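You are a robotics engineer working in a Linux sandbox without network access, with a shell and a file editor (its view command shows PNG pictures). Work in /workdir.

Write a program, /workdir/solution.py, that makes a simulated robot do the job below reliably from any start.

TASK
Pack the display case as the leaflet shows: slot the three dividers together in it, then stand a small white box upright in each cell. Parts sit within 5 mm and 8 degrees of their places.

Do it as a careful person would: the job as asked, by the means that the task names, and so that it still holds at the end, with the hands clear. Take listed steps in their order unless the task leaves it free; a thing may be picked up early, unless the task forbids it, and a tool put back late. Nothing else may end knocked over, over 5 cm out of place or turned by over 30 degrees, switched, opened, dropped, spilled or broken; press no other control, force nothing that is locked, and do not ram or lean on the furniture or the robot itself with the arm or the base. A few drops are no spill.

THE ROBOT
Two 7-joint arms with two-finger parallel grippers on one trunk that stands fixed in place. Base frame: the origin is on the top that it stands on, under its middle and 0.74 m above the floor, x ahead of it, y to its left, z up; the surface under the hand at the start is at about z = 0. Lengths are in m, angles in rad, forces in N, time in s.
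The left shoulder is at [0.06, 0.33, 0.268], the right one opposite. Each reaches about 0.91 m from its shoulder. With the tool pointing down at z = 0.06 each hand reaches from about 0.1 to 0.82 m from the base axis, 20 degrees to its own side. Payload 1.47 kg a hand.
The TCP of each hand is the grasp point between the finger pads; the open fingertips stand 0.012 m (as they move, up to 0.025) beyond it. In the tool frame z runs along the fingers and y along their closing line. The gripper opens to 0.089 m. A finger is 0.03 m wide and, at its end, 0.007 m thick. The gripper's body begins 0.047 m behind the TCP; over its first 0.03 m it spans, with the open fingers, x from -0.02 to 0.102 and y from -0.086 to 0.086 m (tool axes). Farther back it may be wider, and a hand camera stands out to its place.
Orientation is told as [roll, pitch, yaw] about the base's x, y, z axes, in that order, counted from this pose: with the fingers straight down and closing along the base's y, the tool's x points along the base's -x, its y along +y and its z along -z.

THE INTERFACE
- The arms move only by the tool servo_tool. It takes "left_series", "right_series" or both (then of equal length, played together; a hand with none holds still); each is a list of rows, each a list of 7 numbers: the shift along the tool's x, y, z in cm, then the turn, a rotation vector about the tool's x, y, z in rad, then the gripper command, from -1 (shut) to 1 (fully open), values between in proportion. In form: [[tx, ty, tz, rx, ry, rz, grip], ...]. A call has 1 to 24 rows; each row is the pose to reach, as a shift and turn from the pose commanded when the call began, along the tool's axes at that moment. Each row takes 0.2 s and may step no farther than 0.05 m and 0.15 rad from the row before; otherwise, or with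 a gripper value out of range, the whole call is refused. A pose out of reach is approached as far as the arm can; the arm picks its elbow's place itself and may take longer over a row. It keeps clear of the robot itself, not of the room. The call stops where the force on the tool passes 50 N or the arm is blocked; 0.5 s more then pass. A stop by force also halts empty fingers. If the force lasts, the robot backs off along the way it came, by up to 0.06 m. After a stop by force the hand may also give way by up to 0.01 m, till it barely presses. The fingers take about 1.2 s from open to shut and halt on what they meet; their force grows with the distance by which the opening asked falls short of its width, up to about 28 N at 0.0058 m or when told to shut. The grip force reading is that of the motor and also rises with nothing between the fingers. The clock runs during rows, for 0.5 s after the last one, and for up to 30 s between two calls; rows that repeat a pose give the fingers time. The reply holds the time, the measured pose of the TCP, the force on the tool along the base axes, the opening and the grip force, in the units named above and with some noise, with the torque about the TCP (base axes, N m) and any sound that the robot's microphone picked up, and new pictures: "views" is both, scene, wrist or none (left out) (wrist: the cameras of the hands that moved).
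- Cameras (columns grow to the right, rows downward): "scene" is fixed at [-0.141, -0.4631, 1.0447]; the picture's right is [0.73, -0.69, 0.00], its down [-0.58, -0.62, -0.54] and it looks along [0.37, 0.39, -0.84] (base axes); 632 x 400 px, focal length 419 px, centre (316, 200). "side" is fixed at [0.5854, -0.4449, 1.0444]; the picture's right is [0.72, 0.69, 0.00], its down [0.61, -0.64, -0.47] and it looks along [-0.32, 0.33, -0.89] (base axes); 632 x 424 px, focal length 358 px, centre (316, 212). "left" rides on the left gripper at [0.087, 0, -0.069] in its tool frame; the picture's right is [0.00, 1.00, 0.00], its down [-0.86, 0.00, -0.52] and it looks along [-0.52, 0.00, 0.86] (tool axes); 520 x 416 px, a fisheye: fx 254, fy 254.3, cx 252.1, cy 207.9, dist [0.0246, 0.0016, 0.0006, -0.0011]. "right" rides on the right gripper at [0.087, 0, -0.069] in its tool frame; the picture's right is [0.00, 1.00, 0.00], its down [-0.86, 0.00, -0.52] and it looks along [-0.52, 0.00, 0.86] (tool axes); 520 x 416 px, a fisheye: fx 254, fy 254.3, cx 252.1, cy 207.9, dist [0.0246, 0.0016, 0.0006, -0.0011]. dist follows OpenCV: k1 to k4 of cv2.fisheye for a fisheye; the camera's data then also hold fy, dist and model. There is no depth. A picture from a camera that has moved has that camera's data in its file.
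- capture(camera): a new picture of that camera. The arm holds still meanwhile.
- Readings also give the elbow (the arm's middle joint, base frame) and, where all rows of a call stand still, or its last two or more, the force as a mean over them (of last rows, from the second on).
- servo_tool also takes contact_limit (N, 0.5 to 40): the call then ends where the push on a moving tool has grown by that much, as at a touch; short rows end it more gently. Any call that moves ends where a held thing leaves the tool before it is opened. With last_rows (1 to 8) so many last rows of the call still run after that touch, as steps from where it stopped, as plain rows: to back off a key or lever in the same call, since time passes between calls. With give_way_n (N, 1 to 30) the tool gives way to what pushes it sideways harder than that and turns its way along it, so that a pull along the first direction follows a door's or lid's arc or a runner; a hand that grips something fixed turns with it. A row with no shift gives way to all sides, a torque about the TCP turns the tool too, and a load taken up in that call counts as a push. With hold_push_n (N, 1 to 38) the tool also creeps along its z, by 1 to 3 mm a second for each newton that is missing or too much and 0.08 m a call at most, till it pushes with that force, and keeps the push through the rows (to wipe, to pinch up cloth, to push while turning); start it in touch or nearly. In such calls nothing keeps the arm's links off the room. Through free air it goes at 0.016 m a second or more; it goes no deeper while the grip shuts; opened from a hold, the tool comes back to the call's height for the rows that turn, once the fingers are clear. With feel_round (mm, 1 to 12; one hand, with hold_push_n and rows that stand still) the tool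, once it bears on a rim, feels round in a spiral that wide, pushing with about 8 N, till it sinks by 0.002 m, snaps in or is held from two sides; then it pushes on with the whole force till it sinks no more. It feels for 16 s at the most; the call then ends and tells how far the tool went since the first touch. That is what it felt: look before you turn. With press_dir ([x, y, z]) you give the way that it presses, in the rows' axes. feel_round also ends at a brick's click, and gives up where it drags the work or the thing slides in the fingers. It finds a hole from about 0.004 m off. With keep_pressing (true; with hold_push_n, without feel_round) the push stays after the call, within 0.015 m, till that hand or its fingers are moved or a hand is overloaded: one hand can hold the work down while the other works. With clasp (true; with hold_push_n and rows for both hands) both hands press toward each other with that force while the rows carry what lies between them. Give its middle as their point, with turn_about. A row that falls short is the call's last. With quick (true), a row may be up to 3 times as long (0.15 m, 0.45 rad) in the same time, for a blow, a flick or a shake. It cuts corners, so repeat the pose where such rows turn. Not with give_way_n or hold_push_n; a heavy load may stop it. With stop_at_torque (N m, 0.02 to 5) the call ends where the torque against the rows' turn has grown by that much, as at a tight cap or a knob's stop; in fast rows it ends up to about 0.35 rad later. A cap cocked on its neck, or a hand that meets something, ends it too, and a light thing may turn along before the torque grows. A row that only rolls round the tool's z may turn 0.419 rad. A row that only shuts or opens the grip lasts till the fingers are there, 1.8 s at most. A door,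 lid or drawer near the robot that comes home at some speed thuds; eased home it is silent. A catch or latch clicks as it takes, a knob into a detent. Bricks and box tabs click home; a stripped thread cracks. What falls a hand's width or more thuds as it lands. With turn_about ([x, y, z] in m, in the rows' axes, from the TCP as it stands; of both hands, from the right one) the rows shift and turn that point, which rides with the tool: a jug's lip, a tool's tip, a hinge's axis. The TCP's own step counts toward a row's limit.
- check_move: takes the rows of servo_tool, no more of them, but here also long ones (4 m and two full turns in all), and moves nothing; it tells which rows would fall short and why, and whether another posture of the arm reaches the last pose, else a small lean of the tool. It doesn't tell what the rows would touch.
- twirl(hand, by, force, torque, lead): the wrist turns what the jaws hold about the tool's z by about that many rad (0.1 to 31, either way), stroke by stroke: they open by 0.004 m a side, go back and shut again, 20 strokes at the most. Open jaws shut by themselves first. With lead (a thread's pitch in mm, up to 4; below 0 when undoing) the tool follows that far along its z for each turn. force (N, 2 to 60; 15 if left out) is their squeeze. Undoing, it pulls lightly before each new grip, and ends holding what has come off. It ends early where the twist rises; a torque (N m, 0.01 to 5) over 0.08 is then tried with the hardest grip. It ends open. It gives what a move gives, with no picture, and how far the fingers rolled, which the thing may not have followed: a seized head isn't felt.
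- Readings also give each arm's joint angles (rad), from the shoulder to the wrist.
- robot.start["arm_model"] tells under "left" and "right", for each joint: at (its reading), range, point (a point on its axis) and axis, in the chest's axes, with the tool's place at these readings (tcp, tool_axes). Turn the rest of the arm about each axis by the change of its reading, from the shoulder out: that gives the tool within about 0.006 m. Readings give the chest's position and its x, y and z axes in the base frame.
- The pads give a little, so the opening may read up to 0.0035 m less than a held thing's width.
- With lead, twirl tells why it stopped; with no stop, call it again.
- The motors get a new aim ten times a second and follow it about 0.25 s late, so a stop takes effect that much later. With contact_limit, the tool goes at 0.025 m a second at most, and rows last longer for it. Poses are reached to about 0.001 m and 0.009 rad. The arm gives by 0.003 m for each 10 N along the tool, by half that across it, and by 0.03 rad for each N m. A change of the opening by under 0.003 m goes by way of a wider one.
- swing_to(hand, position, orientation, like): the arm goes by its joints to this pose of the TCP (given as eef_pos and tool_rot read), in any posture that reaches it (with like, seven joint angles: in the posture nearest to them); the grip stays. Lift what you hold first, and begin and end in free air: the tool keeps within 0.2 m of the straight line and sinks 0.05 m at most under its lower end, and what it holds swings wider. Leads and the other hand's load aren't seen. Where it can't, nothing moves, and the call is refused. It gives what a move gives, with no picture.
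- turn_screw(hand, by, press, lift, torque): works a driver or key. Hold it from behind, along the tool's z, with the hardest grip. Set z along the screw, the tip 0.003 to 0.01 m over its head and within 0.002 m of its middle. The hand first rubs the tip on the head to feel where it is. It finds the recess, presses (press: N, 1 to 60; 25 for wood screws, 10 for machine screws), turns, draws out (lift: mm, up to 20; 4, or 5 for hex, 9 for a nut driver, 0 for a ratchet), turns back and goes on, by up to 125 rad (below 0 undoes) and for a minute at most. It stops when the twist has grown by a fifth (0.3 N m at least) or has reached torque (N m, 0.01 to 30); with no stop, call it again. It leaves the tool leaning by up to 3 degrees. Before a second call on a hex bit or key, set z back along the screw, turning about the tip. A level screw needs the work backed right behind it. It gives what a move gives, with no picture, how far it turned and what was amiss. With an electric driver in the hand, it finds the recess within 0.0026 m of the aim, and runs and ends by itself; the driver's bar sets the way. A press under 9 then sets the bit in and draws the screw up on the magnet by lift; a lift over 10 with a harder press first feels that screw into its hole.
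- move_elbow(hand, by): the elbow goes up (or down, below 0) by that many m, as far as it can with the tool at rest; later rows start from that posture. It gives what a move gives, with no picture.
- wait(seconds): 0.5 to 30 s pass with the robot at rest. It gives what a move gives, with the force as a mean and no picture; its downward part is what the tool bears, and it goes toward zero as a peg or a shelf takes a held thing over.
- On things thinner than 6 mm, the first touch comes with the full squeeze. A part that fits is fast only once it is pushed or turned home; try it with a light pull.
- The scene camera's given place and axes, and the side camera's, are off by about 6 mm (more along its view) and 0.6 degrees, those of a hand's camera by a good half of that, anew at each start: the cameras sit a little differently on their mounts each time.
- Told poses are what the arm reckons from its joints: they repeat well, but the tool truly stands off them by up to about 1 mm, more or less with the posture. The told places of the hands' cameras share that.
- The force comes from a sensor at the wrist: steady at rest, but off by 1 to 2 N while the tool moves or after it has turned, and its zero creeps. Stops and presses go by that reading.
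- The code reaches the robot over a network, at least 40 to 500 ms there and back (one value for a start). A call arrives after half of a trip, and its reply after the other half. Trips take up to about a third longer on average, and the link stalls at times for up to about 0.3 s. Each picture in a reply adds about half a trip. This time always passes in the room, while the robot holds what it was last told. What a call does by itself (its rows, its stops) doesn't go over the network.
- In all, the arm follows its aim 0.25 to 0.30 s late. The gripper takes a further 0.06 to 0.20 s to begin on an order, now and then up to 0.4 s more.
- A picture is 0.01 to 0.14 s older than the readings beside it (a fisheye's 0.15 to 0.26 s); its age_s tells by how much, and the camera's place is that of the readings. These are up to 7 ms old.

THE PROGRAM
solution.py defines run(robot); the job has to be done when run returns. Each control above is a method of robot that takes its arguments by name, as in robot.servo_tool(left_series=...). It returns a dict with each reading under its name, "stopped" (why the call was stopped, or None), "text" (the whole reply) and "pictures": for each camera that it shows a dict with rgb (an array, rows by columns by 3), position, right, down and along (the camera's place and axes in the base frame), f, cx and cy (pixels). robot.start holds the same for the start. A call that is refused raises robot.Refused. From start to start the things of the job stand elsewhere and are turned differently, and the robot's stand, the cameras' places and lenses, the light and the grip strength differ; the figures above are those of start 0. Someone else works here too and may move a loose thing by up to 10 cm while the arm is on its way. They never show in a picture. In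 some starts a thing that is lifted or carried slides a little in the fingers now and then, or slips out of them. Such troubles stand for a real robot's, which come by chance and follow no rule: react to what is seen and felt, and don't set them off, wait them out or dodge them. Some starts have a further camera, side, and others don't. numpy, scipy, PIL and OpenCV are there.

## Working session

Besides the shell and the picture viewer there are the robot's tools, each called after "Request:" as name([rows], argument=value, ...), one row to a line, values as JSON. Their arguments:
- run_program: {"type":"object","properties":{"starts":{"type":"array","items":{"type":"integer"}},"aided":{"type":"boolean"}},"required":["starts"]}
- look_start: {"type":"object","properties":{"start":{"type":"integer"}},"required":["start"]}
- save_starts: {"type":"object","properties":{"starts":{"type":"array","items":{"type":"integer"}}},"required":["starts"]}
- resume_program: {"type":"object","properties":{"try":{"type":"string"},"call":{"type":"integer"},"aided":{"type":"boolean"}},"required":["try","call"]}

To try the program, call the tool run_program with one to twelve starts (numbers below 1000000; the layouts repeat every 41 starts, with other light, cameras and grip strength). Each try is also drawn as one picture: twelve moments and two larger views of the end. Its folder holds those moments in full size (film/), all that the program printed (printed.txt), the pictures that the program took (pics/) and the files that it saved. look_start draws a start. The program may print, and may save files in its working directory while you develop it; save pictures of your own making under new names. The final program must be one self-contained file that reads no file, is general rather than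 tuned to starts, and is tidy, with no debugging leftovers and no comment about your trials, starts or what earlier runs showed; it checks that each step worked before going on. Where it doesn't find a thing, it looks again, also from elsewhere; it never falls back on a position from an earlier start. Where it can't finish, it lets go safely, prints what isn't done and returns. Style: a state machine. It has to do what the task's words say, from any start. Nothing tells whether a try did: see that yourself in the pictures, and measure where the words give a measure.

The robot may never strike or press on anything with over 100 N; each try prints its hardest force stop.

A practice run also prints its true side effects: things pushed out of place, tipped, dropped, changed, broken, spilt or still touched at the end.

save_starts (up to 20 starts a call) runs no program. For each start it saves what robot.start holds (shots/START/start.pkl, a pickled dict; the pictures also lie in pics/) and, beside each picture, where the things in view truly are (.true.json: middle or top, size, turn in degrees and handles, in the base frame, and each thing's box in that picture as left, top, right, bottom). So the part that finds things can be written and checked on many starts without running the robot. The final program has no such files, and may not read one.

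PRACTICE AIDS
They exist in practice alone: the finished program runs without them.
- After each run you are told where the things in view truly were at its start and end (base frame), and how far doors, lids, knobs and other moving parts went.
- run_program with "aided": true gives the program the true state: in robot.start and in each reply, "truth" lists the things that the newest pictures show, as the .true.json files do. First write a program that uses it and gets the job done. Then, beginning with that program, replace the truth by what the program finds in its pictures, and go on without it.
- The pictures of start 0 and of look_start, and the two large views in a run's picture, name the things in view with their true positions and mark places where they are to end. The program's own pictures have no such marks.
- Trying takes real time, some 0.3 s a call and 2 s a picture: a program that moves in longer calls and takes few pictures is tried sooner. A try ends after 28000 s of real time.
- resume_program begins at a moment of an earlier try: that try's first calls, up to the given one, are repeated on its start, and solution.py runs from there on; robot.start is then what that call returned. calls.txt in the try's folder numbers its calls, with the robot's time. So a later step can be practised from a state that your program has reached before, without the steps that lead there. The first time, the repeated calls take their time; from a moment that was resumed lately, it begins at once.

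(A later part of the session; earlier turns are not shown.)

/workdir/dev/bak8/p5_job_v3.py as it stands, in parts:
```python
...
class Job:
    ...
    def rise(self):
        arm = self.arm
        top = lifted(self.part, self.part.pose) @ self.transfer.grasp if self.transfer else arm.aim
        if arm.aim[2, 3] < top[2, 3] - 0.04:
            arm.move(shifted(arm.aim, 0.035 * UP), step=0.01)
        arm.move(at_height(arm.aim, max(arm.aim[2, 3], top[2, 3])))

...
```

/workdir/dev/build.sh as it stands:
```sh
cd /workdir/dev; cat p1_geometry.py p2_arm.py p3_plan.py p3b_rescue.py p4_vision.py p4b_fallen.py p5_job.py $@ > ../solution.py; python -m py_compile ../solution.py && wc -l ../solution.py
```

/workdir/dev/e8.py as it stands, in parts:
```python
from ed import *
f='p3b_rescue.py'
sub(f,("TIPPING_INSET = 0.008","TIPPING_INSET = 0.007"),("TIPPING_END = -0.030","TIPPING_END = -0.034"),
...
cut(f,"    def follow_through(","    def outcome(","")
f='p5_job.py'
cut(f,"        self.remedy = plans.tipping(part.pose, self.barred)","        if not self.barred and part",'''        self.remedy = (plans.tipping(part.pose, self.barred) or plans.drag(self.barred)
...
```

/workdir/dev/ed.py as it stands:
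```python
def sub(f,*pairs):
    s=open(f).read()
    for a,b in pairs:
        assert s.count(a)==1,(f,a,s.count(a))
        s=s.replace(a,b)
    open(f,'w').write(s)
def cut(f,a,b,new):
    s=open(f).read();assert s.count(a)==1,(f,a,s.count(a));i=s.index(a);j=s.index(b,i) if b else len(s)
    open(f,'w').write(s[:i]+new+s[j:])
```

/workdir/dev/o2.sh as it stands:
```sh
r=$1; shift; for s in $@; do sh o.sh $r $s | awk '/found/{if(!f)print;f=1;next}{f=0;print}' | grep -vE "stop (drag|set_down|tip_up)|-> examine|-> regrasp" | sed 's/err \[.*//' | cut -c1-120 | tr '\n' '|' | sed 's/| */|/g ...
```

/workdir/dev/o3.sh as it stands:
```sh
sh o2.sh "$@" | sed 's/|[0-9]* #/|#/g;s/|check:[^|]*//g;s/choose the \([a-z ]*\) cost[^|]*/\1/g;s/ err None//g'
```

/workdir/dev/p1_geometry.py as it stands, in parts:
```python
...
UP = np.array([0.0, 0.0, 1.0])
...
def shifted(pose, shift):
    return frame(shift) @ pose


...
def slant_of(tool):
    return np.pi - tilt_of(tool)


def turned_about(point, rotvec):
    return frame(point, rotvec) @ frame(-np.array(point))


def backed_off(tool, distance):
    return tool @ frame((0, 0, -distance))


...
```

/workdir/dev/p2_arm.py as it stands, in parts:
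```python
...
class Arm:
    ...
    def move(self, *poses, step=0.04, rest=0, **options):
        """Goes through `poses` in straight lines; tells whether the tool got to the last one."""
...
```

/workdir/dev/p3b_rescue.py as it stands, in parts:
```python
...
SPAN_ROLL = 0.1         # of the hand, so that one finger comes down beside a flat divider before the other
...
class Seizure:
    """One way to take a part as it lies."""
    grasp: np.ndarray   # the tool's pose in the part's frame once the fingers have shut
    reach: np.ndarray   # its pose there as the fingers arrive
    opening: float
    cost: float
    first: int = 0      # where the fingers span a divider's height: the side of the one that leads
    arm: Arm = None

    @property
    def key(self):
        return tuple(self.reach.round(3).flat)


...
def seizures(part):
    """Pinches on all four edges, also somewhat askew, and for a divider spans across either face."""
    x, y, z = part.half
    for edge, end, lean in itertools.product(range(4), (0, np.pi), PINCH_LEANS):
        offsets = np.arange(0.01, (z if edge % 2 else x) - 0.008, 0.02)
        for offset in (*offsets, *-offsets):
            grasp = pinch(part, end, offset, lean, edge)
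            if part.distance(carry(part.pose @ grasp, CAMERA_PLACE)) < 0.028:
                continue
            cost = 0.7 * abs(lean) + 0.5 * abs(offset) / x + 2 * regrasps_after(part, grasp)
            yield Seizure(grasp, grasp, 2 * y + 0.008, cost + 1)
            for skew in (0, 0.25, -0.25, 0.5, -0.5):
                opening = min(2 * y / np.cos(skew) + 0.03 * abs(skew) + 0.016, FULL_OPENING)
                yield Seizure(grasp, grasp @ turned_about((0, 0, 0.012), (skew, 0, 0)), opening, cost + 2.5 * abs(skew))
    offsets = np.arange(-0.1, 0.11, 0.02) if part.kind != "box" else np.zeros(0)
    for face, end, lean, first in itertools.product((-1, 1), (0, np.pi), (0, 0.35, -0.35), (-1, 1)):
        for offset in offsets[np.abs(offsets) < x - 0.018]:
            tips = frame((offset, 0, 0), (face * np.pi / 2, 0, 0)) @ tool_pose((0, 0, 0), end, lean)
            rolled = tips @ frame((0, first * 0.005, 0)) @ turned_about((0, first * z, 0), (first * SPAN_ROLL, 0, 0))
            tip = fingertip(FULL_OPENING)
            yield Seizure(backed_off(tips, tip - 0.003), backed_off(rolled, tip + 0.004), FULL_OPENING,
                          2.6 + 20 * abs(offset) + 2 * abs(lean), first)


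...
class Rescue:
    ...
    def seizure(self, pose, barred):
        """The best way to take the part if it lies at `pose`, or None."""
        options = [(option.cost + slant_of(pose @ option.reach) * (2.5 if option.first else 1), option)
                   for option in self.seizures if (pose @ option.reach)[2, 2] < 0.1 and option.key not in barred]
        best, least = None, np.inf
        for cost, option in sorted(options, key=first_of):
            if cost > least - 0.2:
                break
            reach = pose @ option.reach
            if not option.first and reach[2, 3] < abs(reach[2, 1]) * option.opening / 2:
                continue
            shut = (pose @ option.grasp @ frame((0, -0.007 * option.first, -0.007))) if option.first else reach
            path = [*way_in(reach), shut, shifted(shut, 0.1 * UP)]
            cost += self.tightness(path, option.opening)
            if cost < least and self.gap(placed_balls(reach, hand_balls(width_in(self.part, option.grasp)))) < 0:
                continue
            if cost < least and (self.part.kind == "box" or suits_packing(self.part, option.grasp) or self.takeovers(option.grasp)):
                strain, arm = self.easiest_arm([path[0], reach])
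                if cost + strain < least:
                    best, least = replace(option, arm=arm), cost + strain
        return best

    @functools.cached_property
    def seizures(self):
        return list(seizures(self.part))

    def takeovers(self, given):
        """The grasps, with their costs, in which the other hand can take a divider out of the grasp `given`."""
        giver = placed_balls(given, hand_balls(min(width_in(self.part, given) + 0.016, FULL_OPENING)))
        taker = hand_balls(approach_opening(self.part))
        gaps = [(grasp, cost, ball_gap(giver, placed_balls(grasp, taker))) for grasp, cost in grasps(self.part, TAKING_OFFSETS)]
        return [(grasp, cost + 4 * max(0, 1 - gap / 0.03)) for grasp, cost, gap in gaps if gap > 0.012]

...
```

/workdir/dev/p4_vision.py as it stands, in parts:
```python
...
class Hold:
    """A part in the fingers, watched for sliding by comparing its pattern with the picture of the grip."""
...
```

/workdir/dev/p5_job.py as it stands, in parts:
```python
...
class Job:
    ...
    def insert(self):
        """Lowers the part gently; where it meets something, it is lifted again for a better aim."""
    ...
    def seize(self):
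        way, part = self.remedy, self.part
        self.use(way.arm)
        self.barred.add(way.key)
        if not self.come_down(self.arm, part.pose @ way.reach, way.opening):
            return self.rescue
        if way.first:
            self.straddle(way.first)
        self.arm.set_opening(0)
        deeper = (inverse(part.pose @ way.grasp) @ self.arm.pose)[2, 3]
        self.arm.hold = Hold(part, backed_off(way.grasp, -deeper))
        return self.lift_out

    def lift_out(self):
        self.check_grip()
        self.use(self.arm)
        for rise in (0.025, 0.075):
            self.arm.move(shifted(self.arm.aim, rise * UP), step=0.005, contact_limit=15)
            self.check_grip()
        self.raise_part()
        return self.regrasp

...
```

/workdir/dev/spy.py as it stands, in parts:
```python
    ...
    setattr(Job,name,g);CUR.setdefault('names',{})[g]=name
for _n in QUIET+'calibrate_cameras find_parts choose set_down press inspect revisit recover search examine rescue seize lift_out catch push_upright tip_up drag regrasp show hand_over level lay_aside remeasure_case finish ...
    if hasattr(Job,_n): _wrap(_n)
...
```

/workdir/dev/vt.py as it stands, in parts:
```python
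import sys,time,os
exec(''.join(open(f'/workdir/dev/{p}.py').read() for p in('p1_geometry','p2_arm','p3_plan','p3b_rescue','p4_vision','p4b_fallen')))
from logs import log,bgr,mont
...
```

View /workdir/v/h148.png

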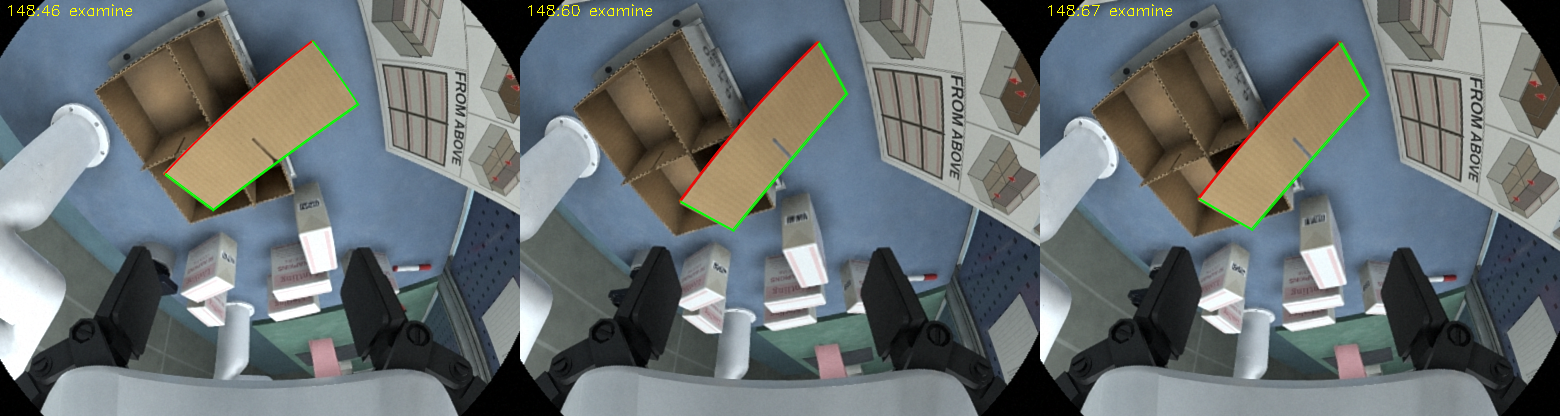

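```bash
cd /workdir/dev; sed -n 165,172p p3b_rescue.py; grep -n "Seizure(" p*.py; cat > /tmp/e.py <<'EOF'
import sys; sys.path.insert(0,'/workdir/dev')
from ed import *
sub('p3b_rescue.py',
('''    cost: float
    first: int = 0 ''','''    cost: float
    skew: float = 0     # the angle between the two poses
    first: int = 0 '''),
('''                yield Seizure(grasp, grasp @ turned_about((0, 0, 0.012), (skew, 0, 0)), opening, cost + 2.5 * abs(skew))
''','''                reach = grasp @ turned_about((0, 0, 0.012), (skew, 0, 0))
                yield Seizure(grasp, reach, opening, cost + 2.5 * abs(skew), abs(skew))
'''),
('''2 * abs(lean), first)''','''2 * abs(lean), SPAN_ROLL, first)'''),
('''        """The best way to take the part if it lies at `pose`, or None."""
        options = [(option.cost + slant_of(pose @ option.reach) * (2.5 if option.first else 1), option)
''','''        """The best way to take the part if it lies at `pose`, rather unlike the barred ones; or None."""
        failed = [option.skew for option in self.seizures if barred and option.key in barred]
        options = [(option.cost + slant_of(pose @ option.reach) * (2.5 if option.first else 1) + failed.count(option.skew), option)
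'''))
sub('p5_job.py',
('''        self.arm.hold = Hold(part, backed_off(way.grasp, -deeper))
        return self.lift_out
''','''        self.arm.hold = Hold(part, backed_off(way.grasp, -deeper))
        return self.ease_up if way.skew > SPAN_ROLL else self.lift_out

    def ease_up(self):
        """A part that is pinched askew while it rests on something only turns into line as the fingers rise."""
        arm, before = self.arm, np.inf
        while not arm.holds and arm.hold.width < arm.opening < before - 0.0004:
            before = arm.opening
            arm.move(shifted(arm.aim, 0.018 * UP), step=0.003, contact_limit=15)
        return self.lift_out
'''))
sub('spy.py',("seize lift_out","seize ease_up lift_out"))
EOF
python /tmp/e.py; cat exp5.py
```

```text
            if cost < least and (self.part.kind == "box" or suits_packing(self.part, option.grasp) or self.takeovers(option.grasp)):
                strain, arm = self.easiest_arm([path[0], reach])
                if cost + strain < least:
                    best, least = replace(option, arm=arm), cost + strain
        return best

    def seizures(self):
p3b_rescue.py:48:            yield Seizure(grasp, grasp, 2 * y + 0.008, cost + 1)
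p3b_rescue.py:51:                yield Seizure(grasp, grasp @ turned_about((0, 0, 0.012), (skew, 0, 0)), opening, cost + 2.5 * abs(skew))
p3b_rescue.py:58:            yield Seizure(backed_off(tips, tip - 0.003), backed_off(rolled, tip + 0.004), FULL_OPENING,

# forced drops, to practise the rescue
_bring=Job.bring
def drop(J,rng,lo=.03,hi=1):
    a=J.arm;end=lifted(J.part,J.transfer.goal)@a.hold.grasp
    path=next(filter(a.can_follow,J.routes(a,a.aim,end,a.hold)))
    k=int(rng.uniform(lo,hi)**1.5*len(path));first=max(0,k-8)
    if first: a.move(*path[:first],step=.048)
    rest=(path[first:]+[path[-1]]*6)[:k-first+8];rows=a.rows(rest)
    for r in rows[a.name+'_series'][max(0,k-first-1):]: r[6]=1 if J.part.kind=='box' else -.5
    a.note(J.robot.servo_tool(**rows),rest[-1]);say('DROP',J.part.kind,k,'of',len(path),path[k][:2,3]*1e3);a.set_opening(0);J.check_grip()
def bring(J):
    if not hasattr(J,'rng'):
        J.rng=np.random.default_rng(int(J.robot.start['pictures']['scene']['rgb'].sum())+SEED);J.todo=DROPS(J.rng)
    n=sum(p.part is not None for p in J.places)
    if not J.todo and n>J.lastn and STOP: raise Done('ok')
    if J.todo and n>=J.todo[0]: J.lastn=n;J.todo.pop(0);drop(J,J.rng)
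    return _bring(J)
Job.bring=bring;CUR['names'][bring]='bring'
SEED=0;STOP=True;CUR['limit']=2100;MOST_SETBACKS=8
DROPS=lambda r:[int(r.integers(0,3)),3] if r.random()<.6 else [3,4]
```

```bash
cd /workdir/dev; cat > /tmp/e.py <<'EOF'
import sys; sys.path.insert(0,'/workdir/dev')
from ed import *
sub('p3b_rescue.py',
('''        failed = [option.skew for option in self.seizures if barred and option.key in barred]
        options = [(option.cost + slant_of(pose @ option.reach) * (2.5 if option.first else 1) + failed.count(option.skew), option)
                   for option in self.seizures if (pose @ option.reach)[2, 2] < 0.1 and option.key not in barred]
''','''        failed = list({way.key: way.skew for way in self.seizures if way.key in barred}.values())
        options = [(way.cost + slant_of(pose @ way.reach) * (2.5 if way.first else 1) + failed.count(way.skew), way)
                   for way in self.seizures if (pose @ way.reach)[2, 2] < 0.1 and way.key not in barred]
'''),
('''    @property
    def key(self):
        return tuple(self.reach.round(3).flat)''','''    @functools.cached_property
    def key(self):
        return tuple(self.reach.round(3).flat)'''))
EOF
python /tmp/e.py; sed -e 's/^SEED=0.*/SEED=0;STOP=True;CUR["limit"]=2600;MOST_SETBACKS=22;MOST_RESCUES=20/' -e 's/^DROPS=.*/DROPS=lambda r:[0,0,1,1,2,2,2]/' -e 's/\*\*1.5\*len/**.6*len/' exp5.py > exp13.py; sh build.sh spy.py exp13.py
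```

```text
2617 ../solution.py
```

Request:
run_program(starts=[148,124,126,127,129,132,136,138,145,147,150,157])

```text
start 148: the program ran to its end; ended at 1954 s after 960 calls; force stops 0; side effects: spine divider is still touched; picture: runs/038_start148/film.png
truly, at the start (base frame, m): short divider middle [0.281, 0.581, 0.052], turned -121.0 degrees; long divider middle [0.334, 0.549, 0.052], turned -121.0 degrees; long divider middle [0.387, 0.517, 0.052], turned -121.0 degrees; small white box middle [0.148, -0.021, 0.058], turned 19.0 degrees; small white box middle [0.327, -0.094, 0.058], turned -2.0 degrees; small white box middle [0.383, 0.02, 0.058], turned -93.0 degrees; small white box middle [0.078, -0.14, 0.058], turned -93.0 degrees; small white box middle [0.284, -0.19, 0.058], turned 6.0 degrees; small white box middle [0.475, -0.198, 0.058], turned -36.0 degrees; divider stand middle [0.334, 0.549, 0.015], turned -121.0 degrees; display case middle [0.285, 0.25, 0.04], turned -90.0 degrees; leaflet middle [0.636, 0.309, 0.133], turned -90.0 degrees
truly, at the end (base frame, m): short divider middle [0.329, 0.032, 0.29], turned 29.0 degrees; long divider middle [0.336, 0.548, 0.052], turned -121.0 degrees; long divider middle [0.387, 0.517, 0.052], turned -121.0 degrees; small white box middle [0.148, -0.022, 0.058], turned 19.0 degrees; small white box middle [0.327, -0.094, 0.058], turned -2.0 degrees; small white box middle [0.383, 0.02, 0.058], turned -93.0 degrees; small white box middle [0.078, -0.14, 0.058], turned -93.0 degrees; small white box middle [0.284, -0.19, 0.058], turned 6.0 degrees; small white box middle [0.475, -0.198, 0.058], turned -36.0 degrees; display case middle [0.285, 0.251, 0.04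], turned -90.0 degrees
Setback: the short divider is not in the fingers, which stand 0 mm apart
Setback: the short divider is not in the fingers, which stand 10 mm apart
Setback: the short divider is not in the fingers, which stand 0 mm apart

start 124: the program ran to its end; ended at 1875 s after 1093 calls; force stops 0; side effects: cross divider is still touched; picture: runs/038_start124/film.png
truly, at the start (base frame, m): short divider middle [0.246, 0.586, 0.052], turned -103.0 degrees; long divider middle [0.306, 0.573, 0.052], turned -103.0 degrees; long divider middle [0.366, 0.559, 0.052], turned -103.0 degrees; small white box middle [0.162, 0.007, 0.058], turned -18.0 degrees; small white box middle [0.107, -0.162, 0.058], turned 16.0 degrees; small white box middle [0.325, -0.009, 0.058], turned -70.0 degrees; small white box middle [0.319, -0.225, 0.058], turned 82.0 degrees; small white box middle [0.442, 0.128, 0.058], turned -85.0 degrees; small white box middle [0.435, -0.09, 0.058], turned -70.0 degrees; leaflet middle [0.605, 0.224, 0.133], turned -92.0 degrees; divider stand middle [0.306, 0.573, 0.015], turned -103.0 degrees; display case middle [0.285, 0.25, 0.04], turned -90.0 degrees
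truly, at the end (base frame, m): short divider middle [0.299, -0.041, 0.366], turned 177.0 degrees; long divider middle [0.28, -0.04, 0.344], turned 11.0 degrees; long divider middle [0.321, -0.078, 0.383], turned 15.0 degrees; small white box middle [0.162, 0.007, 0.058], turned -18.0 degrees; small white box middle [0.107, -0.162, 0.058], turned 16.0 degrees; small white box middle [0.325, -0.01, 0.058], turned -70.0 degrees; small white box middle [0.319, -0.225, 0.058], turned 82.0 degrees; small white box middle [0.442, 0.127, 0.058], turned -85.0 degrees; small white box middle [0.435, -0.09, 0.058], turned -70.0 degrees; display case middle [0.277, 0.243, 0.068], turned -87.0 degrees
Setback: the short divider is not in the fingers, which stand 0 mm apart
Setback: the short divider is not in the fingers, which stand 0 mm apart
Setback: the long divider is not in the fingers, which stand 0 mm apart
Setback: the long divider is not in the fingers, which stand 0 mm apart
Setback: the long divider is not in the fingers, which stand 0 mm apart
Setback: the long divider is not in the fingers, which stand 0 mm apart
Setback: the long divider is not in the fingers, which stand 0 mm apart
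Setback: the long divider has slid in the fingers
Setback: the long divider has slid in the fingers
Setback: the near long divider does not go in
Setback: the left hand did not get hold of the long divider
Setback: the left hand did not get hold of the long divider
Setback: the left hand did not get hold of the long divider
Setback: the left hand did not get hold of the long divider
Setback: the left hand did not get hold of the long divider

start 126: the program ran to its end; ended at 1755 s after 927 calls; force stops 0; side effects: cocktail box is still touched; picture: runs/038_start126/film.png
truly, at the start (base frame, m): short divider middle [0.133, 0.1, 0.052], turned -115.0 degrees; long divider middle [0.189, 0.074, 0.052], turned -115.0 degrees; long divider middle [0.246, 0.048, 0.052], turned -115.0 degrees; small white box middle [0.121, -0.182, 0.058], turned -60.0 degrees; small white box middle [0.178, -0.677, 0.058], turned 110.0 degrees; small white box middle [0.211, -0.465, 0.058], turned -76.0 degrees; small white box middle [0.318, -0.644, 0.058], turned -103.0 degrees; small white box middle [0.52, -0.532, 0.058], turned 4.0 degrees; small white box middle [0.52, -0.69, 0.058], turned 89.0 degrees; leaflet middle [0.548, -0.246, 0.133], turned -78.0 degrees; display case middle [0.285, -0.25, 0.04], turned -90.0 degrees; divider stand middle [0.189, 0.074, 0.015], turned -115.0 degrees
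truly, at the end (base frame, m): short divider middle [0.286, -0.25, 0.047], turned -180.0 degrees; long divider middle [0.314, -0.25, 0.047], turned 90.0 degrees; long divider middle [0.257, -0.25, 0.047], turned 90.0 degrees; small white box middle [0.121, -0.182, 0.058], turned -60.0 degrees; small white box middle [0.178, -0.677, 0.058], turned 110.0 degrees; small white box middle [0.211, -0.465, 0.058], turned -76.0 degrees; small white box middle [0.318, -0.644, 0.058], turned -103.0 degrees; small white box middle [0.52, -0.532, 0.058], turned 4.0 degrees; small white box middle [0.52, -0.69, 0.203], turned 89.0 degrees; marker pen middle [0.62, -0.82, 0.009], turned -25.0 degrees
Setback: the short divider is not in the fingers, which stand 0 mm apart
Setback: the short divider is not in the fingers, which stand 0 mm apart
Setback: the long divider is not in the fingers, which stand 0 mm apart
Setback: the long divider is not in the fingers, which stand 0 mm apart
Setback: the long divider is not in the fingers, which stand 0 mm apart
Setback: the long divider is not in the fingers, which stand 0 mm apart
Setback: the long divider is not in the fingers, which stand 0 mm apart
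Setback: the long divider has slid in the fingers

start 127: the program ran to its end; ended at 1864 s after 996 calls; force stops 0; side effects: none; picture: runs/038_start127/film.png
truly, at the start (base frame, m): short divider middle [0.333, 0.411, 0.052], turned -75.0 degrees; long divider middle [0.393, 0.427, 0.052], turned -75.0 degrees; long divider middle [0.452, 0.443, 0.052], turned -75.0 degrees; small white box middle [0.127, -0.002, 0.058], turned 62.0 degrees; small white box middle [0.082, -0.193, 0.058], turned 35.0 degrees; small white box middle [0.469, 0.124, 0.058], turned 112.0 degrees; small white box middle [0.251, -0.135, 0.058], turned 136.0 degrees; small white box middle [0.472, -0.119, 0.058], turned 163.0 degrees; small white box middle [0.372, -0.273, 0.058], turned 93.0 degrees; divider stand middle [0.393, 0.427, 0.015], turned -75.0 degrees; leaflet middle [0.629, 0.157, 0.133], turned -89.0 degrees; display case middle [0.285, 0.15, 0.04], turned -90.0 degrees; masking tape middle [0.62, 0.72, 0.013], turned -90.0 degrees; marker pen middle [0.62, -0.42, 0.009], turned -25.0 degrees
truly, at the end (base frame, m): short divider middle [0.287, 0.179, 0.005], turned -56.0 degrees; long divider middle [0.392, 0.427, 0.052], turned -75.0 degrees; long divider middle [0.452, 0.443, 0.052], turned -75.0 degrees; small white box middle [0.127, -0.002, 0.058], turned 62.0 degrees; small white box middle [0.082, -0.193, 0.058], turned 35.0 degrees; small white box middle [0.456, 0.127, 0.058], turned 110.0 degrees; small white box middle [0.251, -0.135, 0.058], turned 136.0 degrees; small white box middle [0.472, -0.119, 0.058], turned 163.0 degrees; small white box middle [0.372, -0.273, 0.058], turned 93.0 degrees; display case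 middle [0.285, 0.15, 0.04], turned -90.0 degrees; divider stand middle [0.392, 0.427, 0.015], turned -75.0 degrees; leaflet middle [0.63, 0.157, 0.133], turned -89.0 degrees
Setback: the short divider is not in the fingers, which stand 0 mm apart
Setback: the short divider is not in the fingers, which stand 0 mm apart
Setback: the short divider is not in the fingers, which stand 0 mm apart
Setback: the short divider is not in the fingers, which stand 0 mm apart
Setback: the short divider is not in the fingers, which stand 0 mm apart
Setback: the short divider is not in the fingers, which stand 0 mm apart
Setback: the short divider is not in the fingers, which stand 0 mm apart
Setback: the short divider is not in the fingers, which stand 0 mm apart
Setback: the short divider is not in the fingers, which stand 0 mm apart
Setback: the short divider is not in the fingers, which stand 0 mm apart
Setback: the short divider is not in the fingers, which stand 0 mm apart
Setback: the short divider is not in the fingers, which stand 0 mm apart
Setback: the short divider is not in the fingers, which stand 0 mm apart

start 129: the program ran to its end; ended at 834 s after 414 calls; force stops 0; side effects: none; picture: runs/038_start129/film.png
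truly, at the start (base frame, m): short divider middle [0.19, 0.313, 0.052], turned -85.0 degrees; long divider middle [0.252, 0.318, 0.052], turned -85.0 degrees; long divider middle [0.314, 0.323, 0.052], turned -85.0 degrees; small white box middle [0.095, -0.203, 0.058], turned 167.0 degrees; small white box middle [0.227, -0.455, 0.058], turned 94.0 degrees; small white box middle [0.213, -0.275, 0.058], turned -93.0 degrees; small white box middle [0.393, -0.444, 0.058], turned 97.0 degrees; small white box middle [0.448, -0.156, 0.058], turned 34.0 degrees; small white box middle [0.379, -0.295, 0.058], turned -78.0 degrees; leaflet middle [0.619, -0.03, 0.133], turned -90.0 degrees; display case middle [0.285, -0.05, 0.04], turned -90.0 degrees; divider stand middle [0.252, 0.318, 0.015], turned -85.0 degrees
truly, at the end (base frame, m): short divider middle [0.195, 0.218, 0.007], turned -48.0 degrees; long divider middle [0.277, 0.343, 0.052], turned -85.0 degrees; long divider middle [0.339, 0.349, 0.052], turned -85.0 degrees; small white box middle [0.095, -0.203, 0.058], turned 167.0 degrees; small white box middle [0.227, -0.455, 0.058], turned 94.0 degrees; small white box middle [0.213, -0.275, 0.058], turned -93.0 degrees; small white box middle [0.393, -0.444, 0.058], turned 97.0 degrees; small white box middle [0.448, -0.156, 0.058], turned 34.0 degrees; small white box middle [0.379, -0.295, 0.058], turned -78.0 degrees
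Setback: the short divider is not in the fingers, which stand 0 mm apart
Setback: the short divider is not in the fingers, which stand 46 mm apart
Setback: the short divider is not in the fingers, which stand 55 mm apart
Setback: the short divider is not in the fingers, which stand 54 mm apart
Setback: the short divider is not in the fingers, which stand 0 mm apart
No hand can get at the fallen short divider.
Not in place: the short divider, the far long divider, the near long divider, the far left box, the far right box, the near left box, the near right box, the middle left box, the middle right box.

start 132: the program ran to its end; ended at 1838 s after 765 calls; force stops 0; side effects: none; picture: runs/038_start132/film.png
truly, at the start (base frame, m): short divider middle [0.369, 0.492, 0.052], turned -77.0 degrees; long divider middle [0.43, 0.506, 0.052], turned -77.0 degrees; long divider middle [0.49, 0.521, 0.052], turned -77.0 degrees; small white box middle [0.135, -0.07, 0.058], turned 162.0 degrees; small white box middle [0.075, -0.192, 0.058], turned -89.0 degrees; small white box middle [0.282, -0.104, 0.058], turned -96.0 degrees; small white box middle [0.213, -0.278, 0.058], turned 91.0 degrees; small white box middle [0.429, -0.096, 0.058], turned 9.0 degrees; small white box middle [0.47, -0.244, 0.058], turned 70.0 degrees; leaflet middle [0.607, 0.17, 0.133], turned -91.0 degrees; display case middle [0.285, 0.15, 0.04], turned -90.0 degrees; divider stand middle [0.43, 0.506, 0.015], turned -77.0 degrees
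truly, at the end (base frame, m): short divider middle [0.312, 0.318, 0.016], turned 0.0 degrees; long divider middle [0.43, 0.506, 0.052], turned -77.0 degrees; long divider middle [0.49, 0.52, 0.052], turned -77.0 degrees; small white box middle [0.135, -0.07, 0.058], turned 162.0 degrees; small white box middle [0.075, -0.192, 0.058], turned -89.0 degrees; small white box middle [0.282, -0.104, 0.058], turned -96.0 degrees; small white box middle [0.213, -0.278, 0.058], turned 91.0 degrees; small white box middle [0.429, -0.096, 0.058], turned 9.0 degrees; small white box middle [0.47, -0.244, 0.058], turned 70.0 degrees
Setback: the short divider is not in the fingers, which stand 0 mm apart
Not in place: the short divider, the far long divider, the near long divider, the far left box, the far right box, the near left box, the near right box, the middle left box, the middle right box.

start 136: the program ran to its end; ended at 1655 s after 776 calls; force stops 0; side effects: none; picture: runs/038_start136/film.png
truly, at the start (base frame, m): short divider middle [0.178, 0.255, 0.052], turned -98.0 degrees; long divider middle [0.24, 0.247, 0.052], turned -98.0 degrees; long divider middle [0.301, 0.238, 0.052], turned -98.0 degrees; small white box middle [0.092, -0.148, 0.058], turned -55.0 degrees; small white box middle [0.116, -0.524, 0.058], turned 153.0 degrees; small white box middle [0.409, -0.377, 0.058], turned 84.0 degrees; small white box middle [0.211, -0.412, 0.058], turned 16.0 degrees; small white box middle [0.281, -0.288, 0.058], turned -170.0 degrees; small white box middle [0.394, -0.563, 0.058], turned 40.0 degrees; leaflet middle [0.534, -0.063, 0.133], turned -89.0 degrees; display case middle [0.285, -0.05, 0.04], turned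 -90.0 degrees
truly, at the end (base frame, m): short divider middle [0.116, 0.014, 0.002], turned -107.0 degrees; long divider middle [0.24, 0.247, 0.052], turned -98.0 degrees; long divider middle [0.301, 0.238, 0.052], turned -98.0 degrees; small white box middle [0.092, -0.148, 0.058], turned -55.0 degrees; small white box middle [0.116, -0.524, 0.058], turned 153.0 degrees; small white box middle [0.409, -0.377, 0.058], turned 84.0 degrees; small white box middle [0.211, -0.412, 0.058], turned 16.0 degrees; small white box middle [0.281, -0.288, 0.058], turned -170.0 degrees; small white box middle [0.394, -0.563, 0.058], turned 40.0 degrees; display case middle [0.285, -0.05, 0.04], turned -90.0 degrees; divider stand middle [0.24, 0.247, 0.015], turned -98.0 degrees
Setback: the short divider is not in the fingers, which stand 0 mm apart

start 138: the program ran to its end; ended at 1558 s after 696 calls; force stops 2, the hardest at 55 N; side effects: cross divider is still touched; picture: runs/038_start138/film.png
truly, at the start (base frame, m): short divider middle [0.281, 0.119, 0.052], turned -112.0 degrees; long divider middle [0.338, 0.096, 0.052], turned -112.0 degrees; long divider middle [0.395, 0.072, 0.052], turned -112.0 degrees; small white box middle [0.457, -0.463, 0.058], turned 178.0 degrees; small white box middle [0.065, -0.48, 0.058], turned -49.0 degrees; small white box middle [0.233, -0.455, 0.058], turned -12.0 degrees; small white box middle [0.328, -0.676, 0.058], turned -75.0 degrees; small white box middle [0.436, -0.554, 0.058], turned 16.0 degrees; small white box middle [0.112, -0.694, 0.058], turned -141.0 degrees; leaflet middle [0.592, -0.191, 0.133], turned -90.0 degrees; divider stand middle [0.338, 0.096, 0.015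], turned -112.0 degrees; display case middle [0.285, -0.25, 0.04], turned -90.0 degrees; masking tape middle [0.62, 0.32, 0.013], turned -90.0 degrees
truly, at the end (base frame, m): short divider middle [0.287, -0.25, 0.047], turned -180.0 degrees; long divider middle [0.316, -0.25, 0.047], turned 90.0 degrees; long divider middle [0.328, -0.029, 0.301], turned 151.0 degrees; small white box middle [0.457, -0.463, 0.058], turned 178.0 degrees; small white box middle [0.065, -0.48, 0.058], turned -49.0 degrees; small white box middle [0.233, -0.455, 0.058], turned -12.0 degrees; small white box middle [0.328, -0.676, 0.058], turned -75.0 degrees; small white box middle [0.436, -0.554, 0.058], turned 16.0 degrees; small white box middle [0.112, -0.694, 0.058], turned -141.0 degrees; divider stand middle [0.338, 0.096, 0.015], turned -113.0 degrees; leaflet middle [0.592, -0.191, 0.133], turned -90.0 degrees; display case middle [0.286, -0.25, 0.04], turned -90.0 degrees; masking tape middle [0.62, 0.32, 0.013], turned -90.0 degrees
Setback: the short divider is not in the fingers, which stand 0 mm apart
Setback: the short divider is not in the fingers, which stand 0 mm apart
Setback: the long divider is not in the fingers, which stand 0 mm apart
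Setback: the long divider is not in the fingers, which stand 0 mm apart
Setback: the long divider is not in the fingers, which stand 0 mm apart
Setback: the long divider is not in the fingers, which stand 53 mm apart
Setback: the left arm cannot get out of the way
Setback: the left arm cannot get out of the way
Setback: the left arm cannot get out of the way
Setback: the left arm cannot get out of the way
Setback: the left arm cannot get out of the way
Setback: the left arm cannot get out of the way
Setback: the left arm cannot get out of the way
Setback: the left arm cannot get out of the way
Setback: the left arm cannot get out of the way
Setback: the left arm cannot get out of the way

start 145: the program ran to its end; ended at 1824 s after 974 calls; force stops 0; side effects: cocktail box is still touched; picture: runs/038_start145/film.png
truly, at the start (base frame, m): short divider middle [0.229, 0.377, 0.052], turned -63.0 degrees; long divider middle [0.285, 0.405, 0.052], turned -63.0 degrees; long divider middle [0.34, 0.434, 0.052], turned -63.0 degrees; small white box middle [0.354, -0.014, 0.058], turned 86.0 degrees; small white box middle [0.206, -0.301, 0.058], turned -50.0 degrees; small white box middle [0.275, -0.154, 0.058], turned 40.0 degrees; small white box middle [0.471, -0.335, 0.058], turned -146.0 degrees; small white box middle [0.449, -0.189, 0.058], turned -74.0 degrees; small white box middle [0.043, -0.158, 0.058], turned -170.0 degrees; leaflet middle [0.532, 0.116, 0.133], turned -89.0 degrees; display case middle [0.185, 0.1, 0.04], turned -90.0 degrees; divider stand middle [0.285, 0.405, 0.015], turned -63.0 degrees
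truly, at the end (base frame, m): short divider middle [0.184, 0.1, 0.047], turned -180.0 degrees; long divider middle [0.155, 0.1, 0.047], turned 90.0 degrees; long divider middle [0.213, 0.101, 0.047], turned 90.0 degrees; small white box middle [0.354, -0.014, 0.058], turned 86.0 degrees; small white box middle [0.206, -0.301, 0.058], turned -50.0 degrees; small white box middle [0.275, -0.154, 0.058], turned 40.0 degrees; small white box middle [0.471, -0.335, 0.058], turned -146.0 degrees; small white box middle [0.449, -0.189, 0.058], turned -74.0 degrees; small white box middle [0.042, -0.158, 0.203], turned -170.0 degrees; display case middle [0.185, 0.101, 0.04], turned -90.0 degrees
Setback: the short divider is not in the fingers, which stand 0 mm apart
Setback: the short divider is not in the fingers, which stand 0 mm apart
Setback: the short divider is not in the fingers, which stand 62 mm apart
Setback: the long divider is not in the fingers, which stand 0 mm apart
Setback: the long divider is not in the fingers, which stand 0 mm apart
Setback: the long divider has slid in the fingers
Setback: the long divider is not in the fingers, which stand 0 mm apart
Setback: the long divider is not in the fingers, which stand 0 mm apart
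Setback: the long divider is not in the fingers, which stand 0 mm apart

start 147: the program ran to its end; ended at 1956 s after 1056 calls; force stops 0; side effects: cocktail box is still touched; picture: runs/038_start147/film.png
truly, at the start (base frame, m): short divider middle [0.258, 0.35, 0.052], turned -116.0 degrees; long divider middle [0.314, 0.323, 0.052], turned -116.0 degrees; long divider middle [0.37, 0.296, 0.052], turned -116.0 degrees; small white box middle [0.103, -0.209, 0.058], turned 13.0 degrees; small white box middle [0.214, -0.485, 0.058], turned 57.0 degrees; small white box middle [0.3, -0.249, 0.058], turned 156.0 degrees; small white box middle [0.351, -0.425, 0.058], turned -90.0 degrees; small white box middle [0.438, -0.251, 0.058], turned -125.0 degrees; small white box middle [0.514, -0.408, 0.058], turned 35.0 degrees; leaflet middle [0.611, 0.038, 0.133], turned -91.0 degrees; display case middle [0.285, 0.0, 0.04], turned -90.0 degrees; marker pen middle [0.62, -0.57, 0.009], turned -25.0 degrees
truly, at the end (base frame, m): short divider middle [0.285, 0.001, 0.047], turned 180.0 degrees; long divider middle [0.314, 0.001, 0.047], turned 91.0 degrees; long divider middle [0.257, 0.0, 0.047], turned -90.0 degrees; small white box middle [0.103, -0.209, 0.058], turned 13.0 degrees; small white box middle [0.214, -0.485, 0.058], turned 57.0 degrees; small white box middle [0.3, -0.249, 0.058], turned 156.0 degrees; small white box middle [0.351, -0.425, 0.058], turned -90.0 degrees; small white box middle [0.437, -0.25, 0.202], turned -125.0 degrees; small white box middle [0.514, -0.408, 0.058], turned 35.0 degrees; display case middle [0.286, 0.001, 0.04], turned -90.0 degrees; leaflet middle [0.611, 0.038, 0.133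], turned -91.0 degrees; marker pen middle [0.62, -0.57, 0.009], turned -25.0 degrees
Setback: the short divider is not in the fingers, which stand 0 mm apart
Setback: the right hand met something on its way to the short divider
Setback: the short divider is not in the fingers, which stand 0 mm apart
Setback: the long divider is not in the fingers, which stand 0 mm apart
Setback: the long divider is not in the fingers, which stand 0 mm apart
Setback: the long divider is not in the fingers, which stand 0 mm apart
Setback: the long divider is not in the fingers, which stand 0 mm apart
Setback: the long divider is not in the fingers, which stand 66 mm apart
Setback: the long divider is not in the fingers, which stand 63 mm apart
Setback: the long divider is not in the fingers, which stand 0 mm apart

start 150: the program ran to its end; ended at 1723 s after 827 calls; force stops 0; side effects: cocktail box is still touched; picture: runs/038_start150/film.png
truly, at the start (base frame, m): short divider middle [0.335, 0.198, 0.052], turned -102.0 degrees; long divider middle [0.395, 0.186, 0.052], turned -102.0 degrees; long divider middle [0.456, 0.173, 0.052], turned -102.0 degrees; small white box middle [0.121, -0.448, 0.058], turned -156.0 degrees; small white box middle [0.146, -0.642, 0.058], turned 9.0 degrees; small white box middle [0.295, -0.383, 0.058], turned 9.0 degrees; small white box middle [0.302, -0.551, 0.058], turned -88.0 degrees; small white box middle [0.442, -0.303, 0.058], turned 57.0 degrees; small white box middle [0.473, -0.457, 0.058], turned -56.0 degrees; display case middle [0.285, -0.15, 0.04], turned -90.0 degrees; leaflet middle [0.619, -0.127, 0.133], turned -89.0 degrees; divider stand middle [0.395, 0.186, 0.015], turned -102.0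 degrees
truly, at the end (base frame, m): short divider middle [0.286, -0.149, 0.047], turned 0.0 degrees; long divider middle [0.314, -0.149, 0.047], turned 91.0 degrees; long divider middle [0.257, -0.15, 0.047], turned 90.0 degrees; small white box middle [0.121, -0.448, 0.058], turned -156.0 degrees; small white box middle [0.146, -0.642, 0.058], turned 9.0 degrees; small white box middle [0.295, -0.383, 0.058], turned 9.0 degrees; small white box middle [0.302, -0.551, 0.058], turned -88.0 degrees; small white box middle [0.442, -0.303, 0.058], turned 57.0 degrees; small white box middle [0.472, -0.457, 0.203], turned -56.0 degrees; marker pen middle [0.62, -0.72, 0.009], turned -25.0 degrees; leaflet middle [0.619, -0.127, 0.133], turned -89.0 degrees; display case middle [0.285, -0.149, 0.04], turned -90.0 degrees
Setback: the short divider is not in the fingers, which stand 0 mm apart
Setback: the short divider is not in the fingers, which stand 0 mm apart
Setback: the long divider is not in the fingers, which stand 0 mm apart
Setback: the long divider is not in the fingers, which stand 0 mm apart
Setback: the long divider is not in the fingers, which stand 0 mm apart
Setback: the long divider is not in the fingers, which stand 38 mm apart
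Setback: the long divider is not in the fingers, which stand 0 mm apart
Setback: the long divider is not in the fingers, which stand 0 mm apart

start 157: the program ran to its end; ended at 1781 s after 944 calls; force stops 0; side effects: cocktail box is still touched; picture: runs/038_start157/film.png
truly, at the start (base frame, m): short divider middle [0.173, 0.5, 0.052], turned -82.0 degrees; long divider middle [0.235, 0.509, 0.052], turned -82.0 degrees; long divider middle [0.296, 0.517, 0.052], turned -82.0 degrees; small white box middle [0.13, 0.093, 0.058], turned 102.0 degrees; small white box middle [0.25, -0.072, 0.058], turned -80.0 degrees; small white box middle [0.342, 0.036, 0.058], turned -81.0 degrees; small white box middle [0.453, -0.217, 0.058], turned 171.0 degrees; small white box middle [0.093, -0.095, 0.058], turned 75.0 degrees; small white box middle [0.554, -0.078, 0.058], turned -155.0 degrees; display case middle [0.285, 0.25, 0.04], turned -90.0 degrees; divider stand middle [0.235, 0.509, 0.015], turned -82.0 degrees; leaflet middle [0.535, 0.391, 0.133], turned -89.0 degrees
truly, at the end (base frame, m): short divider middle [0.286, 0.249, 0.047], turned -180.0 degrees; long divider middle [0.314, 0.249, 0.047], turned -97.0 degrees; long divider middle [0.257, 0.249, 0.047], turned -90.0 degrees; small white box middle [0.131, 0.094, 0.203], turned 102.0 degrees; small white box middle [0.25, -0.072, 0.058], turned -80.0 degrees; small white box middle [0.342, 0.036, 0.058], turned -81.0 degrees; small white box middle [0.453, -0.217, 0.058], turned 171.0 degrees; small white box middle [0.093, -0.095, 0.058], turned 75.0 degrees; small white box middle [0.554, -0.078, 0.058], turned -155.0 degrees; display case middle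 [0.285, 0.25, 0.04], turned -90.0 degrees
Setback: the short divider is not in the fingers, which stand 0 mm apart
Setback: the short divider is not in the fingers, which stand 0 mm apart
Setback: the long divider is not in the fingers, which stand 0 mm apart
Setback: the long divider is not in the fingers, which stand 0 mm apart
Setback: the long divider is not in the fingers, which stand 42 mm apart
Setback: the long divider is not in the fingers, which stand 0 mm apart
Setback: the long divider is not in the fingers, which stand 55 mm apart
Setback: the long divider is not in the fingers, which stand 0 mm apart
Setback: the long divider is not in the fingers, which stand 0 mm apart
```

```bash
cd /workdir/dev; for s in 127 129 132 136; do sh o3.sh 038 $s | sed 's/|stop [^|]*//g;s/found short divider/fd/g;s/ suits [A-Za-z]*//g;s/|#[0-9]* seize [a-z]* -> [a-z_]*//g;s/rescue //g;s/>>> Setback: the short divider is not in the fingers, which stand/NIF/g' | cut -c1-1000; done
```

```text
== 127|#17 short divider left|DROP short divider 8 of 11 [293.4 199. ]|fd 0.34 [353. 151. 97.] tilt 151|#28 examine left -> take_stock|#36 find_parts ['short divider'] [('ca', 285, 151), ('le', 606, 155), ('lo', 392, 428), ('lo', 452, 444), ('bo', 373|fd 0.26 [608. 738. 75.] tilt 93|#40 seize right first 0 cost 0.3 slant 1.0 at [-14.1 0. 42.1]|fd 0.35 [270. 142. 79.] tilt 65|#47 seize right first 0 cost 1.1 slant 1.1 at [-54.1 0. 42.1]|#47 ease_up right -> lift_out|fd 0.34 [307. 108. 110.] tilt 109|#54 seize right first 0 cost 0.4 slant 1.1 at [-34.1 0. 42.1]|fd 0.33 [270. 133. 80.] tilt 77|#61 seize left first 0 cost 1.8 slant 1.1 at [-54.1 0. 42.1]|#61 ease_up left -> lift_out|fd 0.39 [243. 170. 102.] tilt 87|#68 examine left -> take_stock|#76 find_parts ['short divider'] [('ca', 285,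 151), ('le', 606, 155), ('lo', 392, 428), ('lo', 452, 444), ('bo', 373|fd 0.20 [225. 183. 80.] tilt 145|#80 seize right first 0 cost 1.0 slant 1.0 at [-34.1 0. 42.1]|#80 ease_up right -> lift_out|fd 0.3
== 129|#17 short divider left|refused swing_to it found no way there; nothing moved|#17 short divider left|#17 short divider left|#17 short divider left|#17 short divider left|HEARD thud|DROP short divider 3 of 12 [231.5 175.5]|fd 0.81 [179. 180. 18.] tilt 111|#28 seize right first 1 cost 3.0 slant 0.3 at [-20. -9. 0.]|NIF 46 mm apart|fd 0.83 [206. 199. 22.] tilt 95|#35 seize right first -1 cost 3.8 slant 0.2 at [60. 9. 0.]|NIF 55 mm apart|fd 0.84 [197. 199. 20.] tilt 97|#42 seize right first 1 cost 3.8 slant 0.2 at [60. 9. 0.]|NIF 54 mm apart|fd 0.84 [176. 198. 16.] tilt 111|#49 seize right first -1 cost 2.6 slant 0.3 at [ 0. -9. 0.]|fd 0.79 [195. 218. 8.] tilt 99|PUSHED [('long divider', array([251., 318., 52.]), array([278., 343., 54.])), ('long divider', array([313., 324., |fd 0.83 [194. 220. 7.] tilt 97|#56 examine |fd 0.85 [196. 219. 7.] tilt 97|>>> No hand can get at the fallen short divider.|#61 finish |>>> Not in place: the short divider, the far long divider, the near long di
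== 132|#17 short divider left|HEARD thud|DROP short divider 6 of 11 [314.5 275.2]|fd 0.57 [313. 317. 16.] tilt 72|#28 drag |F 2.4 6.2|fd 0.72 [311. 318. 16.] tilt 70|PUSHED [('stand', array([430., 506., 52.]), array([427., 506., 52.]))]|fd 0.72 [312. 318. 15.] tilt 71|#32 drag |F 3.6 8.4|fd 0.68 [307. 317. 17.] tilt 69|#36 drag |F 0.6 5.7|fd 0.72 [308. 317. 15.] tilt 71|#40 drag |F 2.5 6.6|fd 0.70 [306. 317. 16.] tilt 70|#44 drag |F 0.8 3.9|fd 0.71 [305. 317. 16.] tilt 70|#48 drag |F 2.9 6.8|fd 0.69 [306. 318. 17.] tilt 70|#52 drag |F 3.3 6.2|fd 0.70 [304. 318. 17.] tilt 69|#56 drag |F 1.5 5.1|fd 0.71 [304. 318. 17.] tilt 68|#60 drag |F 1.3 4.8|fd 0.72 [304. 319. 16.] tilt 69|#64 drag |F 1.1 6.2|fd 0.70 [304. 319. 17.] tilt 69|#68 drag |F 3.3 6.4|fd 0.71 [290. 321. 13.] tilt 74|#72 drag |F 1.5 4.7|fd 0.73 [292. 323. 16.] tilt 70|#76 drag |F 4.0 5.2|fd 0.71 [306. 319. 14.] tilt 73|#80 drag |F 2.6 5.2|fd 0.74 [303. 321. 16.] tilt 69|#84 drag |F 1.6 5.0|fd 0.73 [303. 321. 15.] tilt 71|#88
== 136|#17 short divider left|DROP short divider 8 of 14 [248.9 58.7]|fd 0.72 [125. 66. -0.] tilt 87|#28 examine |fd 0.86 [125. 65. 2.] tilt 90|#34 drag |F 2.1 8.2|fd 0.81 [125. 44. 1.] tilt 88|#40 examine |fd 0.81 [125. 44. 1.] tilt 89|#46 drag |F 3.4 9.1|fd 0.85 [126. 69. 1.] tilt 89|#52 examine |fd 0.85 [126. 70. 1.] tilt 90|#58 drag |F 3.3 8.3|fd 0.80 [127. 45. 1.] tilt 89|#64 drag |F 2.3 7.7|fd 0.78 [113. 25. 1.] tilt 89|#70 drag |F 2.9 7.7|fd 0.77 [101. 6. 2.] tilt 89|#76 examine |fd 0.76 [101. 7. 3.] tilt 89|#82 drag |F 3.1 8.7|fd 0.79 [115. 31. 2.] tilt 89|#88 drag |F 3.4 8.8|fd 0.82 [115. 58. 1.] tilt 89|#94 examine |fd 0.82 [115. 58. 1.] tilt 90|#100 drag |F 3.1 7.5|fd 0.80 [115. 9. 2.] tilt 89|#106 examine |fd 0.80 [116. 10. 1.] tilt 89|#112 drag |F 3.2 8.4|fd 0.81 [116. 37. 1.]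 tilt 90|#118 drag |F 3.6 9.4|fd 0.83 [116. 62. 0.] tilt 90|#124 examine |fd 0.83 [115. 62. 1.] tilt 90|#130 drag |F 3.6 8.3|fd 0.79 [117. 15. 1.] tilt 89|DONE TIME|real s 2645 cpu 630|
```

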